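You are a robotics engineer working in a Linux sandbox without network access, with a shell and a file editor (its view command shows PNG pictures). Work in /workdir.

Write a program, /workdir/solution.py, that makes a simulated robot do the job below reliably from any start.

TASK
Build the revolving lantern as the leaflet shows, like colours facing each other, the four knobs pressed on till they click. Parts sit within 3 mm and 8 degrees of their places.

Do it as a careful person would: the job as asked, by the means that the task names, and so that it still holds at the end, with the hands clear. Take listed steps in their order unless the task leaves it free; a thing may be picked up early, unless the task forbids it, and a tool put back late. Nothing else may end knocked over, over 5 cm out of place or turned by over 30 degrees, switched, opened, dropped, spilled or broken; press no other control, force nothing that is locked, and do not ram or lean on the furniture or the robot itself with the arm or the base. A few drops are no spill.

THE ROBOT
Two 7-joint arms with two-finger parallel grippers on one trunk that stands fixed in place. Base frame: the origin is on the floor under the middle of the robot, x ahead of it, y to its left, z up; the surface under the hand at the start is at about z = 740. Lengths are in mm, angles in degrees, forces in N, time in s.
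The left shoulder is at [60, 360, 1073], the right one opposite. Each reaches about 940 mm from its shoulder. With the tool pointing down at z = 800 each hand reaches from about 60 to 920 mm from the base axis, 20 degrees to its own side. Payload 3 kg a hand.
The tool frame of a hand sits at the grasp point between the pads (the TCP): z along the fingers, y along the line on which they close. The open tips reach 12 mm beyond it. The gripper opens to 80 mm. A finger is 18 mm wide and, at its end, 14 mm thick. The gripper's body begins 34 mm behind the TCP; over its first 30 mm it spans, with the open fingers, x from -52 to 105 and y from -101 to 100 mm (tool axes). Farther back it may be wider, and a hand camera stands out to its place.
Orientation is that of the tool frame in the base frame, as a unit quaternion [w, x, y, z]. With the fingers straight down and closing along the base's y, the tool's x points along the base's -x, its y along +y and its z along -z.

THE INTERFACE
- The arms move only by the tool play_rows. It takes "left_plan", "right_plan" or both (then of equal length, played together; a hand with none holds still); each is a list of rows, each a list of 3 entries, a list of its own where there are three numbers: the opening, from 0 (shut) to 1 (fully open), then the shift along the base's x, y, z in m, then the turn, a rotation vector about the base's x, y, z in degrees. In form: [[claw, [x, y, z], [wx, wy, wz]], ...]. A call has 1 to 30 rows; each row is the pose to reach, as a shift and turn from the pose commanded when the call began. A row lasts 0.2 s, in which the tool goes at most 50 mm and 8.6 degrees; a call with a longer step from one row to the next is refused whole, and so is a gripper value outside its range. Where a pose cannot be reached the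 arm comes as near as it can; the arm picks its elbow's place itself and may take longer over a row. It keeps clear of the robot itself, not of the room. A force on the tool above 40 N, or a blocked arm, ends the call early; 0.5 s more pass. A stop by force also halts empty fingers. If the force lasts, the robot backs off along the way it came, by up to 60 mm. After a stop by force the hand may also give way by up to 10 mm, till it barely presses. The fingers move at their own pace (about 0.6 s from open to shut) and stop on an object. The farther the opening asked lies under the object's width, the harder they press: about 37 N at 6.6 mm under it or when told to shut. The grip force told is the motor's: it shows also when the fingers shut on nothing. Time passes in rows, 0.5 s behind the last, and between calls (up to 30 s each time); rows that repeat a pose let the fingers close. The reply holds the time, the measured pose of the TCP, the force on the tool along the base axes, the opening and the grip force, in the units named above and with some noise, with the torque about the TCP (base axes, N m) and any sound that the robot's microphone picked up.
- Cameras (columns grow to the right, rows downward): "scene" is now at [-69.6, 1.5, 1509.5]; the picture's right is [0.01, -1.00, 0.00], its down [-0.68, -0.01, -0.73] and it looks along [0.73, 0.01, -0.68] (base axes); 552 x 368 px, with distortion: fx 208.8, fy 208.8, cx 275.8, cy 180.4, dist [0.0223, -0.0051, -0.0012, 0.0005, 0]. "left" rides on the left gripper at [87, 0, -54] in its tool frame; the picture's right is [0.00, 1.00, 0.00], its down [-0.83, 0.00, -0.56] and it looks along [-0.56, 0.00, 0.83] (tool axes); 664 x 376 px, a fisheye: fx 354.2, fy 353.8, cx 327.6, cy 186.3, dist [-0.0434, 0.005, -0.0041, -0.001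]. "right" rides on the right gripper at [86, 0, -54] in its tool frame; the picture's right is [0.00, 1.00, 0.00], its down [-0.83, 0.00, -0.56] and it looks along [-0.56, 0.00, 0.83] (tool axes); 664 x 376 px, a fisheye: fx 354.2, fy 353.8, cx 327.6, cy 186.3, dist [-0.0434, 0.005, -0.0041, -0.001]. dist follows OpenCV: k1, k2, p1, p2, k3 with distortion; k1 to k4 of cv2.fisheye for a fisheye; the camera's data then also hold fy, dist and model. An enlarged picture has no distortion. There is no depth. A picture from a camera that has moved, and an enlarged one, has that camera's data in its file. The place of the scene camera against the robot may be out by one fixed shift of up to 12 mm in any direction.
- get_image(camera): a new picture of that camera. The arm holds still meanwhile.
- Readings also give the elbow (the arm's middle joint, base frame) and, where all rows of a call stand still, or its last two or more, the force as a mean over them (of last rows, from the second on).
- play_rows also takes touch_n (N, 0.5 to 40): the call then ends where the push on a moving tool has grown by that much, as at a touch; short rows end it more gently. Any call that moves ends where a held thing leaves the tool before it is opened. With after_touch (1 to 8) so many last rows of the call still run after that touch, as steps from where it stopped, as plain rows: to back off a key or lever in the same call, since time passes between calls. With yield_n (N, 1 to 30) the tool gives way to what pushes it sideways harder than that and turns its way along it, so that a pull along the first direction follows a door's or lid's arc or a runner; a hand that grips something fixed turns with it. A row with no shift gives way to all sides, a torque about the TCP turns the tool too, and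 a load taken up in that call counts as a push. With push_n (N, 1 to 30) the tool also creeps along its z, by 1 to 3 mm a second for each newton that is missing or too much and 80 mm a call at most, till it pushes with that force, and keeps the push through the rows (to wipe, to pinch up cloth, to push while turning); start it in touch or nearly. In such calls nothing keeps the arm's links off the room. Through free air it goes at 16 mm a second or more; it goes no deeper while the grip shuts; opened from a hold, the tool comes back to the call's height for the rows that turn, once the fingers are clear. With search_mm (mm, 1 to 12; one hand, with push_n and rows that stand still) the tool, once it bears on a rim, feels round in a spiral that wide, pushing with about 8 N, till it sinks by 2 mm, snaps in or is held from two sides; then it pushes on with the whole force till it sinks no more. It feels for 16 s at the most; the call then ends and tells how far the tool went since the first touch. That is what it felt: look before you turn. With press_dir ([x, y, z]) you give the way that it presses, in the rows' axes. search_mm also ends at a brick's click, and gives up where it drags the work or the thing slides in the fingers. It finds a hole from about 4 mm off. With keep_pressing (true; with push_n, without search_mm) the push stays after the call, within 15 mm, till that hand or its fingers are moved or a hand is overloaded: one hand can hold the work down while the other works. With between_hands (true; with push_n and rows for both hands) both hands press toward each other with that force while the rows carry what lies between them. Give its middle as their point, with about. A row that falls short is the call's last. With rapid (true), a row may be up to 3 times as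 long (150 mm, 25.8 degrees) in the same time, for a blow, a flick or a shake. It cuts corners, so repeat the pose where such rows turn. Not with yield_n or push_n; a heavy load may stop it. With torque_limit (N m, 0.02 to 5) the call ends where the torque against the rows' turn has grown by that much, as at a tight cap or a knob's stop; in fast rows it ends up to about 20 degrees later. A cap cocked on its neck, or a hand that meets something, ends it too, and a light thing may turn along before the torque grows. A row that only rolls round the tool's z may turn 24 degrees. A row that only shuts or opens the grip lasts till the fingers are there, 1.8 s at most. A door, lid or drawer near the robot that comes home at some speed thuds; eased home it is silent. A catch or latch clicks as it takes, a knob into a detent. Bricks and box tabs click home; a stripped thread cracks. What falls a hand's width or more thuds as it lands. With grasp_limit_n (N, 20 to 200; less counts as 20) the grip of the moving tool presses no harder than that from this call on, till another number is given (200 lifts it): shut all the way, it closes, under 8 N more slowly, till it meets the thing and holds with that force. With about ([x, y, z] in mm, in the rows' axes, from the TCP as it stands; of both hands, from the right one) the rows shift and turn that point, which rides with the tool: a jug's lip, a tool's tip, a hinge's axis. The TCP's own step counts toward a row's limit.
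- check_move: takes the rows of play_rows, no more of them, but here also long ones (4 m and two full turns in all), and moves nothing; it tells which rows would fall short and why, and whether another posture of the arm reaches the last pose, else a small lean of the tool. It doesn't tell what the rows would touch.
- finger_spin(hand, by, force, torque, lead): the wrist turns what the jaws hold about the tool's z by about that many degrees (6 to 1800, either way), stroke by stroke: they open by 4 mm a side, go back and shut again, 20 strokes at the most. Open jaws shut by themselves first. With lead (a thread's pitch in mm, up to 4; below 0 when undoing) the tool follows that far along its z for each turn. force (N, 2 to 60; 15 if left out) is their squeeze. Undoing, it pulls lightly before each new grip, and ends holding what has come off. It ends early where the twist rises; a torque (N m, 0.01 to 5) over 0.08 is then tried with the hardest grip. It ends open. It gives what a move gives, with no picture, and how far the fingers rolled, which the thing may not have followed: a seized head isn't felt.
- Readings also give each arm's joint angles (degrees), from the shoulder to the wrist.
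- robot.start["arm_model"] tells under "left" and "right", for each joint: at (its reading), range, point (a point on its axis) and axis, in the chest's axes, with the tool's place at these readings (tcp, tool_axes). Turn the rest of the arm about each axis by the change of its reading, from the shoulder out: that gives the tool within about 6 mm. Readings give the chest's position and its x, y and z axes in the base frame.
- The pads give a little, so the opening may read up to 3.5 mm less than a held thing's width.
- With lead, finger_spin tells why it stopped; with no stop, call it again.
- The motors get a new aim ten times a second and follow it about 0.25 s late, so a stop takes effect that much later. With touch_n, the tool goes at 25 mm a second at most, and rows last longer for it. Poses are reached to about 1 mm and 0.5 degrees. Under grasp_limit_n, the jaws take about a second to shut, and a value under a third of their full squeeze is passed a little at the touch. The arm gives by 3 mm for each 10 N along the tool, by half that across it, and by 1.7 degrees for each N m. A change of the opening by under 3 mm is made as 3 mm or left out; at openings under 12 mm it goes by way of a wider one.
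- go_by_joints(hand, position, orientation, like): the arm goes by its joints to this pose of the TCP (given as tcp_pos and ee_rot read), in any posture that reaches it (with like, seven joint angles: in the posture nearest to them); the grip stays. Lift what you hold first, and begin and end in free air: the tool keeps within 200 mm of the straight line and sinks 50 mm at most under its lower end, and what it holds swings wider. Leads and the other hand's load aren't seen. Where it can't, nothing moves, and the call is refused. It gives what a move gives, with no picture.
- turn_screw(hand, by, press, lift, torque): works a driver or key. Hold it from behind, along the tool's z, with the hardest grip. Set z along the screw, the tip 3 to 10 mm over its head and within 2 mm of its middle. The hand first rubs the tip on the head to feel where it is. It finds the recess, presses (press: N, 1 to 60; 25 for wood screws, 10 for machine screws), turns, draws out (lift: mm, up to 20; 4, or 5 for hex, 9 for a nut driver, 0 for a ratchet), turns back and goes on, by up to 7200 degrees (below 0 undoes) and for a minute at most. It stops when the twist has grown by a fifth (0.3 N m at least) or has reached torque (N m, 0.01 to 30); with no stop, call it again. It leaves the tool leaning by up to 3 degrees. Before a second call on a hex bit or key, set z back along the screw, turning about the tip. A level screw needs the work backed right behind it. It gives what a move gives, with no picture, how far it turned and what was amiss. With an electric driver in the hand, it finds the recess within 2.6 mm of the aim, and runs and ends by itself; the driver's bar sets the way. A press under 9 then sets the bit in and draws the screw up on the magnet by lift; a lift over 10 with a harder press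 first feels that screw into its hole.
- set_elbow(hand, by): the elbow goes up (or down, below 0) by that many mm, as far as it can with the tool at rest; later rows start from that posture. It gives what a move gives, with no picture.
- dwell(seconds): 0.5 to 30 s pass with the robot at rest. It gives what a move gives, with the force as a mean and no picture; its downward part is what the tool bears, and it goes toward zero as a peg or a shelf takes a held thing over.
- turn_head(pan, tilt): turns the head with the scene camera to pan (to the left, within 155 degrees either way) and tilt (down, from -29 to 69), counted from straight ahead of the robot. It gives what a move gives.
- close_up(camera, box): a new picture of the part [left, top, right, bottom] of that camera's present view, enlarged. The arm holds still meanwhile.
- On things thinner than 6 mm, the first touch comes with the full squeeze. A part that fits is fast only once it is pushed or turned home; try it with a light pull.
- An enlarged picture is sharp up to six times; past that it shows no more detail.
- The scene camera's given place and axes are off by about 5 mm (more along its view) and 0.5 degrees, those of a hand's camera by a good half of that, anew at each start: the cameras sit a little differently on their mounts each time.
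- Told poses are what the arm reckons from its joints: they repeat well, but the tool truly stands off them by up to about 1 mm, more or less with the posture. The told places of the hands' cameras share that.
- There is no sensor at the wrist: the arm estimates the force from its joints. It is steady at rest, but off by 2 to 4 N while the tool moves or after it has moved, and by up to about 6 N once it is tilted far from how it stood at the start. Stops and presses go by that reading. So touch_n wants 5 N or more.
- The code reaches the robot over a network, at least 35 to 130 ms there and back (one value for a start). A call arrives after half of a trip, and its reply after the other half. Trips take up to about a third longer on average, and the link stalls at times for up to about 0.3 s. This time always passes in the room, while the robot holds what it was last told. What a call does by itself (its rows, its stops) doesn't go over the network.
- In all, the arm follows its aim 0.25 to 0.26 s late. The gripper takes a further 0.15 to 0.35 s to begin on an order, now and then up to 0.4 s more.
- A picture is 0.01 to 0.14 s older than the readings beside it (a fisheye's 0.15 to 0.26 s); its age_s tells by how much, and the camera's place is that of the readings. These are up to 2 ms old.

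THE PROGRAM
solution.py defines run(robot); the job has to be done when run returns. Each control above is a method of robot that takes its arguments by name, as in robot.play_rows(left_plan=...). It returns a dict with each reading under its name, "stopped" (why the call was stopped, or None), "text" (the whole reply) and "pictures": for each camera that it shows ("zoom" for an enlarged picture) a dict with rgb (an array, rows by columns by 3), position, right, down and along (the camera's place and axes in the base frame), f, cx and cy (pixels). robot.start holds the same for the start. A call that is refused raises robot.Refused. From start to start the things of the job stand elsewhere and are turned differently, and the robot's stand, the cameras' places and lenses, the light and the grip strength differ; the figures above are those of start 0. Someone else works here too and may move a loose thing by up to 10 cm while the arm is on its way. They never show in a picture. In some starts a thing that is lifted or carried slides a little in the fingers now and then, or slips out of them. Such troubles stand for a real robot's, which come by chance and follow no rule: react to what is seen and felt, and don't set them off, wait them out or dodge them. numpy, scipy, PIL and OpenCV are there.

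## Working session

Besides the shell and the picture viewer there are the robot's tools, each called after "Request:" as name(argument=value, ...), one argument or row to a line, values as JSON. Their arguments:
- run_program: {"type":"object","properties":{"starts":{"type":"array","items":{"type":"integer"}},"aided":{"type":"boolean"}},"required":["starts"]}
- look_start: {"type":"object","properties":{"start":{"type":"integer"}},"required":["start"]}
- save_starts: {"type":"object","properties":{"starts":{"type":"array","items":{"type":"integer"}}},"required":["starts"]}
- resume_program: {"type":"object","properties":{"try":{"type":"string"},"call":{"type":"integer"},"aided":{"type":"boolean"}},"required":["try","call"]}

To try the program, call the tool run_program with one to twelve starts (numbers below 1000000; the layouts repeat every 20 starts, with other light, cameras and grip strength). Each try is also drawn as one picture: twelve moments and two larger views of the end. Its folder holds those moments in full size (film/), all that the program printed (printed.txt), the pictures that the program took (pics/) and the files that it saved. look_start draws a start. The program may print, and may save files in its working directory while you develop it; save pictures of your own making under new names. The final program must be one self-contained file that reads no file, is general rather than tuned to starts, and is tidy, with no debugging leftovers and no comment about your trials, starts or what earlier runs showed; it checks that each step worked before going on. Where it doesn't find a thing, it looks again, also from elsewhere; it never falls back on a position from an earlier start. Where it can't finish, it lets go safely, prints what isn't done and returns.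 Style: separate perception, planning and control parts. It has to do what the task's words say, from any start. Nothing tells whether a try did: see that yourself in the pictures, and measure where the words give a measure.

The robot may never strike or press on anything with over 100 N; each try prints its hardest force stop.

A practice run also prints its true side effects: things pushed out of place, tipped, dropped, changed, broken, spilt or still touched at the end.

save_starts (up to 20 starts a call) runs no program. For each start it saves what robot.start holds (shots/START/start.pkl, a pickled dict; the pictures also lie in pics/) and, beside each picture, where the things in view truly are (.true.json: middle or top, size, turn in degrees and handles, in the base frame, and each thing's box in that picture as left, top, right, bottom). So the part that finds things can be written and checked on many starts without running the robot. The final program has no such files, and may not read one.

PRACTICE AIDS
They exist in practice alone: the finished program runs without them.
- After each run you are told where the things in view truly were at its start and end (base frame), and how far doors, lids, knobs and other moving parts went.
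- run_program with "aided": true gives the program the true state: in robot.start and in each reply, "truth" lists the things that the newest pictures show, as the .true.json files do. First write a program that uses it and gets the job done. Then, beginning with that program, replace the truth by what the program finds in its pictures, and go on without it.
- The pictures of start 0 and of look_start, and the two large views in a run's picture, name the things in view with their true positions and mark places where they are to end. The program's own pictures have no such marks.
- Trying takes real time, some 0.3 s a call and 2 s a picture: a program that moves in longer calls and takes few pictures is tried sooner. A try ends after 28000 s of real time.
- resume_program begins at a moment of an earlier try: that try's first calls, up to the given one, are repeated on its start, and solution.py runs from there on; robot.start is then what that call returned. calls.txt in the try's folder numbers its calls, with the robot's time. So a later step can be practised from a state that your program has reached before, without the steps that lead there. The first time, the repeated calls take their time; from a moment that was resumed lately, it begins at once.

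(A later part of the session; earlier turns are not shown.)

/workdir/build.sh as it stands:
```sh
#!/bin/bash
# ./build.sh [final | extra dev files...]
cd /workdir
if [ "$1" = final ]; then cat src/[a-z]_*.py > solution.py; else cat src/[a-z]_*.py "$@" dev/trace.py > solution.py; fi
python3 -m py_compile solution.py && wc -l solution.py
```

```bash
cd /workdir && ./build.sh && cat dev/trace.py && cat src/i_job.py
```

```text
2765 solution.py


# ---- development trace (never part of the final program) ----
import time as _time, pickle as _pickle, traceback as _tb, os as _os
np.set_printoptions(precision=2, suppress=True, linewidth=220)
_S = {'depth': 0, 'n': 0, 'calls': 0, 'job': None, 'fit': 0}
_LOG = open('log.txt', 'w')
def _v(x, d=1): return '(' + ' '.join(('%.*f' % (d, y)).replace('-0.' + '0' * d, '0') for y in np.ravel(x)) + ')'
def log(*a): print(' ' * _S['depth'] + ' '.join(_v(x) if isinstance(x, np.ndarray) else str(x) for x in a if not (isinstance(x, str) and not x)), file=_LOG, flush=True)
def _p(at): return '[%.1f %.1f %.1f|%.1f t%.1f]' % (*at[:3, 3], yaw_of(at), min(tilt_of(at), 180 - tilt_of(at)))
def _short(x):
    if isinstance(x, Arm): return x.side
    if isinstance(x, Kind): return x.name
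    if isinstance(x, Thing): return x.kind.name + _p(x.at)
    if isinstance(x, Transfer):
        g = x.grip.stance.tool
        return '%s %s pitch %.0f g%s o%.0f ease %.2f/%.2f' % (x.side, _short(x.part), np.degrees(np.arctan2(-g[2, 0], -g[2, 2])), _v(inverse(x.grip.hold)[:3, 3], 0), x.grip.opening, x.grip.stance.ease, x.place.ease)
    if isinstance(x, Drag): return '%s %s %s o%.0f shift %s' % (x.side, _short(x.part), _p(x.grip.stance.tool), x.grip.opening, _v(x.shift))
    if isinstance(x, (np.floating, float)): return '%.0f' % x
    if isinstance(x, np.ndarray) and x.shape == (4, 4): return _p(x)
    if isinstance(x, (int, float, str)): return str(x)
    return ''
def _wrap(cls, name):
    f = getattr(cls, name)
    def g(self, *a, **k):
        log(name, *[_short(x) for x in a]); _S['depth'] += 1
        if cls is Job: _S['job'] = self
        try: return f(self, *a, **k)
        except Setback as e:
            if not getattr(e, 'told', 0): log('SETBACK', e); e.told = 1
            raise
        finally: _S['depth'] -= 1
    setattr(cls, name, g)
for _c in (Job, Scout):
  for _n, _f in list(vars(_c).items()):
    if callable(_f) and _n not in ('other', 'relief', 'look', 'go_to_view', 'choose', 'keep_watch', 'track_lantern', 'carry_out', 'next_step', 'base_is_at', 'lantern_views', 'park', 'locate', 'measure_hold', 'is_seated', 'holder', 'done', 'check', 'line_up', 'let_go', 'free_view', 'go_to', 'nearer_arm', 'free_models', 'unpressed', 'left_to_do', 'attempt', 'close_in', 'take_hold') and not _n.startswith('_') and not _f.__code__.co_flags & 0x20: _wrap(_c, _n)
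class _Pk(_pickle.Pickler):
    def persistent_id(s, o):
        if isinstance(o, _Robot): return 'robot'
        if isinstance(o, Kind): return next(k for k, v in globals().items() if v is o and k.isupper())
        if type(o).__name__ in ('Job', 'Arm', 'ArmModel', 'HandCamera', 'HeadCamera', 'Bench', 'Thing', 'Lookout', 'Watch') or type(o).__module__ == Job.__module__:
            first = id(o) not in s.seen; s.seen[id(o)] = o
            return (type(o).__name__, id(o), dict(vars(o)) if first else None)
class _Un(_pickle.Unpickler):
    def persistent_load(s, p):
        if p == 'robot': return s.robot
        if isinstance(p, str): return globals()[p]
        c = globals()[p[0]]; o = s.seen.setdefault(p[1], c.__new__(c))
        if p[2] is not None: vars(o).update(p[2])
        return o
def _checkpoint(job):
    with open('ck%d.pkl' % (_S['calls'] + _S.get('offset', 0)), 'wb') as f: p = _Pk(f); p.seen = {}; p.dump(job)
    log('== CK', _S['calls'] + _S.get('offset', 0), 'built', len(job.bench.built), 't%.0f' % _S.get('t', 0))
def _restore(robot, blob, offset):
    import io, base64, zlib
    u = _Un(io.BytesIO(zlib.decompress(base64.b64decode(blob)))); u.robot = robot; u.seen = {}
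    _S['offset'] = offset; open('offset', 'w').write(str(offset)); return u.load()
def _ck(name):
    f = getattr(Job, name)
    def g(self, *a, **k): _checkpoint(self); return f(self, *a, **k)
    setattr(Job, name, g)
_ck('next_step')
_fit_pose = fit_pose
def fit_pose(views, mesh, guess, spread, frame=None, others=()):
    f = _fit_pose(views, mesh, guess, spread, frame, others)
    import sys
    who = sys._getframe(1).f_code.co_name
    if who in ('<listcomp>', 'find', '_judge') and sys._getframe(2).f_code.co_name != 'fit_loose' or not guess[:3, 3].any(): return f
    name = next((k.name for k in globals().values() if isinstance(k, Kind) and k.mesh is mesh), 'lantern')
    _S['fit'] += 1
    log('F%d' % _S['fit'], name, [getattr(v, 'n', 0) for v in views], 'sup %.2f' % f.support, 'd', offset_between(guess, f.at), _p(f.at), '|| sd', _v(np.sqrt(np.diag(f.covariance)), 2))
    def enc(m): return next((k for k, v in globals().items() if isinstance(v, Kind) and v.mesh is m), None) or ('HAND' if m is HAND else list(m.pieces))
    _pickle.dump(dict(views=[dict(n=v.n, camera=v.camera, gains=v.gains, blinds=[(enc(m), a) for m, a in v.blinds]) for v in views], mesh=enc(mesh), guess=guess, spread=spread, frame=frame, others=[(enc(m), a) for m, a in others], at=f.at), _S['fits'])
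    _S['fits'].flush()
    return f
_S['fits'] = open('fits.pkl', 'wb')
_near = Hunt.near
def _near2(self, guess):
    at, merit = _near(self, guess)
    _S['fit'] += 1
    log('F%d' % _S['fit'], 'HUNT', self.kind.name, [v.n for v in self.views], 'merit %.2f' % merit, _p(at), 'z', _v(at[:3, 2], 2), 'mid', moved(at, self.kind.mesh.centre))
    def enc(m): return next((k for k, v in globals().items() if isinstance(v, Kind) and v.mesh is m), None) or ('HAND' if m is HAND else list(m.pieces))
    _pickle.dump(dict(views=[dict(n=v.n, camera=v.camera, gains=v.gains, blinds=[(enc(m), a) for m, a in v.blinds]) for v in self.views], mesh=enc(self.kind.mesh), guess=guess, spread=None, frame=None, others=[(enc(m), a) for m, a in self.bodies], at=at), _S['fits'])
    _S['fits'].flush()
    return at, merit
Hunt.near = _near2
_cu = Camera._close_ups
def _close_ups(self, boxes):
    V = _cu(self, boxes)
    for k, v in enumerate(V): v.n, v.gains = _S['calls'] - len(V) + 1 + k, self.gains
    return V
Camera._close_ups = _close_ups
class _Robot:
    def __init__(s, r): s._r = r; s.start = r.start; s.Refused = r.Refused
    def __getattr__(s, name):
        f = getattr(s._r, name)
        def g(**k):
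            _S['calls'] += 1
            r = f(**k)
            if name == 'close_up' and 'heard' in r['text']: log('HEARD', r['text'][-60:])
            if 'truth' in r: _S['truth'] = r['truth']
            _S['t'] = r.get('time_s', 0)
            for side in ('left', 'right'):
                if side + '_plan' in k or k.get('hand') == side:
                    rows = k.get(side + '_plan')
                    o = {a: b for a, b in k.items() if not a.endswith('_plan')}
                    log('#%d' % (_S['calls'] + _S.get('offset', 0)), side[0].upper(), *(('n%d' % len(rows), 'c%.2f' % rows[-1][0], np.array(rows[-1][1]) * 1000) if rows else (name,)), *['%s=%s' % (a[:5], b) for a, b in o.items() if not isinstance(b, list)], '>', np.array(r[side + '_tcp_pos']), 'w%.1f' % r[side + '_grip_width'], 'F' + _v(r[side + '_force'], 0), 'STOP' if r['stopped'] else '', *[l[-70:] for l in r['text'].split('\n') if l.startswith('heard')], '|| q' + _v(r[side + '_joint angles'], 0), 't%.0f' % r['time_s'])
                    if _S.get('verbose'): log('TEXT', repr([l for l in r['text'].split('\n') if not any(w in l for w in ('joint', 'elbow', 'chest', 'ee_rot', 'head', 'tcp', 'grip', 'left_', 'torque', 'time_s'))]), [x for x in r if x not in ('text','pictures')] if _S.pop('keys', 0) else '')
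                    if r['stopped'] and 'changed by' not in r['stopped']: log('WHY', r['stopped'][:130])
            return r
        return g
_run = run
def run(robot):
    t = _time.process_time(); w = _time.time()
    try: _run(_Robot(robot))
    except Exception as e: log(_tb.format_exc()); print('EXC', repr(e)[:150])
    log('cpu %.0f wall %.0f' % (_time.process_time() - t, _time.time() - w)); print('calls', _S['calls'], 'cpu %.0f wall %.0f' % (_time.process_time() - t, _time.time() - w))


# =============================================================================
# The job
# =============================================================================

# Where a part catches on the rim, it is tried at these offsets along its own x and y.
PECKS = np.array([(0, 0, 0), (0, 0.7, 0), (0, -0.7, 0), (0.8, 0, 0), (-0.8, 0, 0)])


class Job:
    PATIENCE = 30             # how many steps may go by without any headway

    def __init__(self, robot):
        self.robot, self.bench = robot, Bench()
        self.arms = {side: Arm(robot, side) for side in ("left", "right")}
        self.models = [arm.model for arm in self.arms.values()]
        self.scout = Scout(robot, list(self.arms.values()), self.bench)
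        self.calibrated, self.surveyed = False, False
        self.site = None

    def holder(self):
        return next((arm for arm in self.arms.values() if arm.part), None)

    def free_models(self):
        return [arm.model for arm in self.arms.values() if not arm.part]

    # ---- taking a part and putting it down --------------------------------------

    def close_in(self, arm, part, grasp):
        """Looks at the part from above everything, and again from close by; ends with the fingers round it."""
        kind, relief, mount = part.kind, self.scout.relief(), arm.camera.mount
        middle, headroom = moved(part.at, kind.mesh.centre), part.top + 26 - (part.at @ grasp)[2, 3]
        lookout = lengthwise(raised(part.at @ grasp, headroom), -25 - 0.8 * kind.span)
        if kind in PANELS:
            across = part.at[:3, 1]
            lookout = shifted(lookout, 80 * across * np.sign(across @ (arm.model.shoulder - middle)))
        arm.travel(relief, arm.aloft(relief, in_sight(mount, arm.aloft(relief, lookout), middle)))
        self.scout.locate(arm, part)
        nearer = raised(part.at @ grasp, headroom + 0.8 * kind.span)
        in_view = kind not in PANELS and distance(in_sight(mount, nearer, middle), nearer) < 25
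        if in_view and arm.tool[2, 3] > nearer[2, 3] + 40:
            arm.descend(nearer)
            self.scout.locate(arm, part)
        arm.descend(part.at @ grasp)

    def take_hold(self, plan):
        arm, part, grip = self.arms[plan.side], plan.part, plan.grip
        self.scout.keep_watch(self.scout.other(arm), clear_of=grip.stance.tool)
        arm.withdraw(self.scout.relief())
        part.at, arm.claw = grip.stance.part, grip.opening / 80
        try:
            self.close_in(arm, part, inverse(part.at) @ grip.stance.tool)
            arm.shut(part.kind.squeeze)
            if not arm.feels(grip.widths):
                raise Setback(f"the fingers missed the {part.kind.name}")
        except Setback:
            part.note_miss()
            raise
        part.misses = 0
        return arm

    def pick(self, transfer):
        arm, part = self.take_hold(transfer), transfer.part
        arm.take_load(part, transfer.grip.hold)
        way_out = 30 * UP if part.fallen else LIFTS.get(part.kind, 30) * part.at[:3, 2]
        if arm.glide(shifted(arm.aim, way_out), step=10, rest=0):
            raise Setback(f"the {part.kind.name} did not come up")
        return arm

    def drag(self, plan):
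        """Shifts a part along: pinched between the fingers, or under their shut tips."""
        arm, part = self.take_hold(plan), plan.part
        if plan.grip.opening:
            arm.glide(shifted(arm.aim, plan.shift), step=6)
        else:
            arm.sink(arm.tool[2, 3] - POISE, -POISE, POISE, careful=[(POISE, -POISE)])
            arm.wipe(plan.shift)
        part.at, part.astray = shifted(part.at, plan.shift), part.fallen
        arm.withdraw(self.scout.relief())

    def put_down(self, arm, spot):
        """Carries the held part low and sets it down by touch. If it may not stand, it is looked for afterwards."""
        part, relief, target = arm.part, self.scout.relief(), spot @ inverse(arm.hold)
        unsure = part.fallen or part.misses > 0 or tilt_of(spot) > 8
        self.scout.keep_watch(self.scout.other(arm), clear_of=target)
        relief.cruise = self.bench.clutter_top() + 10 - SLIDE_ALLOWANCE
        arm.travel(relief, arm.aloft(relief, target))
        arm.glide(raised(target, arm.aim[2, 3] - target[2, 3]))
        height = arm.sink(target[2, 3], -5, 2.0, careful=[(10, -5)])
        if height > SLIDE_ALLOWANCE + 5:
            arm.rise(20)
            raise Setback(f"something is in the way of the {part.kind.name}")
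        self.let_go(arm)
        part.at, part.astray, part.misses = spot, unsure or height > 4, 0

    def let_go(self, arm):
        part = arm.drop_load()
        arm.open(arm.opening)
        arm.rise(part.top + 26 - arm.tool[2, 3] + (ROD_TOP - BASE_FLOOR - POST_LENGTH if part.kind is POST else 0))

    def carry(self, transfer):
        self.put_down(self.pick(transfer), transfer.place.part)

    def set_aside(self, part, keep_out=()):
        """Stands a part on a free spot; one that has fallen among other things is first brought into the open."""
        models, bench = self.free_models(), self.bench
        elusive = part.fallen and part.misses % 3 == 2
        if not elusive and (transfer := plan_stand(models, bench, part, keep_out)):
            self.carry(transfer)
        elif not elusive and part.fallen and (transfer := plan_rescue(models, bench, part, keep_out)):
            self.carry(transfer)
        elif part.fallen and (drag := plan_drag_out(models, bench, part)):
            self.drag(drag)
        elif part.fallen and (room := plan_room(models, bench, part)):
            self.move_base(*room)
            self.site = bench.base.at
        else:
            part.note_miss()
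            raise Setback(f"the {part.kind.name} cannot be stood on a free spot")

    # ---- bringing the base within reach ------------------------------------------

    def base_is_at(self, site):
        base = self.bench.base.at
        return site is not None and distance(base, site) < 12 and angle_between(base, site) < 5

    def draw_base_near(self):
        """One step toward having the base where both arms reach all round it."""
        site, in_way = plan_site(self.models, self.bench)
        if not self.base_is_at(site):
            self.move_base(site, in_way)
        if self.base_is_at(site):
            self.site = self.bench.base.at

    def move_base(self, site, in_way):
        """Sets one thing aside that is in the base's way, or else slides the base."""
        if in_way:
            self.set_aside(in_way[0], [swept_by_base(self.bench.base.at, site)])
        else:
            self.slide_base(site)

    def slide_base(self, site):
        base, relief = self.bench.base, self.scout.relief()
        plan = plan_slide(self.free_models(), self.bench, site)
        if not plan:
            raise Setback("the base is out of reach")
        arm, grasp, width = self.arms[plan[0]], *plan[1:]
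        self.scout.keep_watch(self.scout.other(arm), clear_of=site @ grasp)
        arm.withdraw(relief)
        arm.claw = (width + 10) / 80
        arm.travel(relief, arm.aloft(relief, raised(base.at @ grasp, 40)))
        self.scout.lantern_views(arm, base.body)
        arm.descend(base.at @ grasp)
        arm.shut()
        if arm.feels(jaw_readings(width)):
            arm.glide(shifted(arm.aim, (site @ grasp - base.at @ grasp)[:3, 3]), step=6)
            base.at = shifted(site, (arm.tool - site @ grasp)[:3, 3] * (1, 1, 0))
        arm.open(arm.opening)
        arm.glide(arm.aloft(relief, raised(arm.aim, 40)), rest=2)
        self.scout.lantern_views(arm, base.body)

    # ---- building ---------------------------------------------------------------

    def line_up(self, arm, seat, height):
        """Brings the held part to `height` above its seat, by what the cameras show."""
        for _ in range(3):
            self.scout.measure_hold(arm)
            target = raised(self.bench.base.at @ seat @ inverse(arm.hold), height)
            if distance(target, arm.tool) < 3 and angle_between(target, arm.tool) < 2:
                break
            arm.glide(target, rest=2)

    def feel_in(self, arm, seat, pecks):
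        """Lowers the held part into its seat and tells whether it got there."""
        kind, hold = arm.part.kind, arm.hold
        careful = [(kind.entry + 4, kind.entry - 5), (8, -6)]
        for offset in pecks:
            seated = self.bench.base.at @ seat @ pose(offset) @ inverse(hold)
            arm.glide(raised(seated, arm.aim[2, 3] - seated[2, 3]), rest=2)
            height = arm.sink(seated[2, 3], kind.entry - 5, kind.proud, careful)
            if kind in PANELS:
                self.scout.measure_hold(arm)
                if angle_between(hold, arm.hold) > 1.5 or distance(hold, arm.hold) > 3:
                    return False
            if height < kind.entry - 3.5:
                return arm.sink(seated[2, 3], -6, kind.proud, careful) < kind.proud
            arm.rise(kind.entry + 4 - height, step=10)
        return False

    def insert(self, arm, seat):
        kind, relief = arm.part.kind, self.scout.relief()

        def seated():
            return self.bench.base.at @ seat @ inverse(arm.hold)

        hover = kind.entry + 9
        hover += max(relief.lift(moved(raised(self.bench.base.at @ seat, hover), mesh_skin(kind.mesh)), 4.5), 0)
        arm.travel(relief, arm.aloft(relief, raised(seated(), hover + SLIDE_ALLOWANCE)))
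        self.scout.keep_watch(self.scout.other(arm))
        self.scout.measure_hold(arm)
        arm.descend(raised(seated(), hover))
        for widening in (1.0, 2.2, 1.5):
            self.line_up(arm, seat, hover)
            if self.feel_in(arm, seat, widening * PECKS):
                return
            arm.rise(seated()[2, 3] + hover - arm.aim[2, 3])
        raise Setback(f"the {kind.name} would not go in")

    def go_on_with(self, arm):
        """Builds the held part in; if it is not due, or will not go in as it is held, it is put down."""
        part, clicks = arm.part, arm.clicks
        seat = plan_seat(arm.model, self.bench, part.kind, arm.hold)
        if seat is not None and (part.misses < 2 or not part.kind.stands):
            part.misses += 1
            self.insert(arm, seat)
            self.bench.build(part, seat, clicked=arm.clicks > clicks)
            self.let_go(arm)
            self.check(arm, self.bench.built[-1])
        elif not part.kind.stands and not self.base_is_at(self.site):
            self.draw_base_near()
        else:
            self.put_down(arm, plan_release(arm.model, self.bench, part, arm.hold))

    def add_part(self):
        """Takes a part of the kind that is due; where no grasp leads to a seat, it is first stood up elsewhere."""
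        kind, _ = self.bench.due()
        fallen = [part for part in self.bench.at_rest() if part.kind is kind and part.fallen]
        if transfer := plan_step(self.models, self.bench):
            self.go_on_with(self.pick(transfer))
        elif transfer := plan_relay(self.models, self.bench):
            self.carry(transfer)
        elif drag := plan_draw_panel(self.models, self.bench):
            self.drag(drag)
        elif fallen:
            self.set_aside(min(fallen, key=lambda part: part.misses))
        else:
            self.site = None
            raise Setback(f"no grasp serves for the {kind.name}")

    def press_on(self, knob):
        """Presses on the knob's tip with shut fingers till it clicks, or is found to be home already."""
        base, relief = self.bench.base, self.scout.relief()
        plan = plan_press(self.models, relief, base.at @ knob.at)
        if not plan:
            raise Setback("a knob is out of reach")
        arm, touch = self.arms[plan[0]], inverse(base.at) @ plan[1]
        self.scout.keep_watch(self.scout.other(arm))
        arm.travel(relief, raised(base.at @ touch, 25))
        arm.shut()
        self.scout.lantern_views(arm, base.body)
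        arm.descend(raised(base.at @ touch, 8))
        clicks, home = arm.clicks, (base.at @ touch)[2, 3]
        before = arm.sink(home, -6, 4.0, careful=[(8, -6)])
        for force in (20, 30, 30):
            if arm.clicks == clicks and before > -4:
                arm.press(force)
        arm.press(2)
        after, knob.misses, knob.checked = arm.tool[2, 3] - home, knob.misses + 1, False
        gave_way = before - after > 0.7 * KNOB_STROKE
        knob.clicked = arm.clicks > clicks or (abs(after) < 2.5 and (gave_way or knob.misses > 1))
        arm.rise(25)
        self.check(arm, knob)

    def check(self, arm, part):
        """Looks at a built part; if it is not seen in its place, it counts as astray."""
        part.checked = self.scout.is_seated(arm, part)
        if not part.checked:
            self.bench.built.remove(part)
            self.bench.loose.append(Thing(part.kind, self.bench.base.at @ part.at, astray=True))

    # ---- choosing what to do next -----------------------------------------------

    def next_step(self):
        bench, scout = self.bench, self.scout
        strays = [part for part in bench.loose if part.astray and not part.held]
        unchecked = [part for part in bench.built if not part.checked]
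        if not self.surveyed:
            scout.look_round()
            self.surveyed = True
        elif not self.calibrated:
            scout.calibrate()
            self.calibrated, self.surveyed = True, False
        elif strays:
            scout.hunt(strays[0])
            bench.doubt_wheel(strays[0])
        elif any(part.kind is PANEL for part in bench.loose):
            scout.sort_panels(self.arms["right"])
        elif self.holder():
            self.go_on_with(self.holder())
        elif unchecked:
            for arm in self.arms.values():
                scout.keep_watch(arm)
            self.check(self.arms["left"], unchecked[0])
        elif not self.base_is_at(self.site):
            self.draw_base_near()
        elif self.unpressed():
            self.press_on(self.unpressed()[0])
        else:
            self.add_part()

    def unpressed(self):
        return [part for part in self.bench.built if part.kind is KNOB and not part.clicked]

    def left_to_do(self):
        return ([f"put in a {kind.name}" for kind, _ in self.bench.pending()]
                + [f"check a {part.kind.name}" for part in self.bench.built if not part.checked]
                + ["press a knob home" for _ in self.unpressed()])

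    def attempt(self, step):
        """Runs a step; after a setback nothing is taken to be where it was."""
        try:
            step()
        except (Setback, self.robot.Refused) as setback:
            print("Setback:", setback)
            self.surveyed = False

    def wind_up(self):
        """Leaves the hands empty and clear of the table, and tells what is not done."""
        for _ in range(3):
            if arm := self.holder():
                self.attempt(lambda: self.put_down(arm, plan_release(arm.model, self.bench, arm.part, arm.hold)))
        self.attempt(self.scout.park)
        print("Not done: " + "; ".join(self.left_to_do()) if self.left_to_do() else "The lantern is built.")

    def carry_out(self):
        fewest, idle = np.inf, 0
        while self.left_to_do() and idle < self.PATIENCE:
            self.attempt(self.next_step)
            left = len(self.left_to_do()) + len(self.bench.pending())
            fewest, idle = min(fewest, left), 0 if left < fewest else idle + 1
        self.wind_up()


def run(robot):
    Job(robot).carry_out()
```

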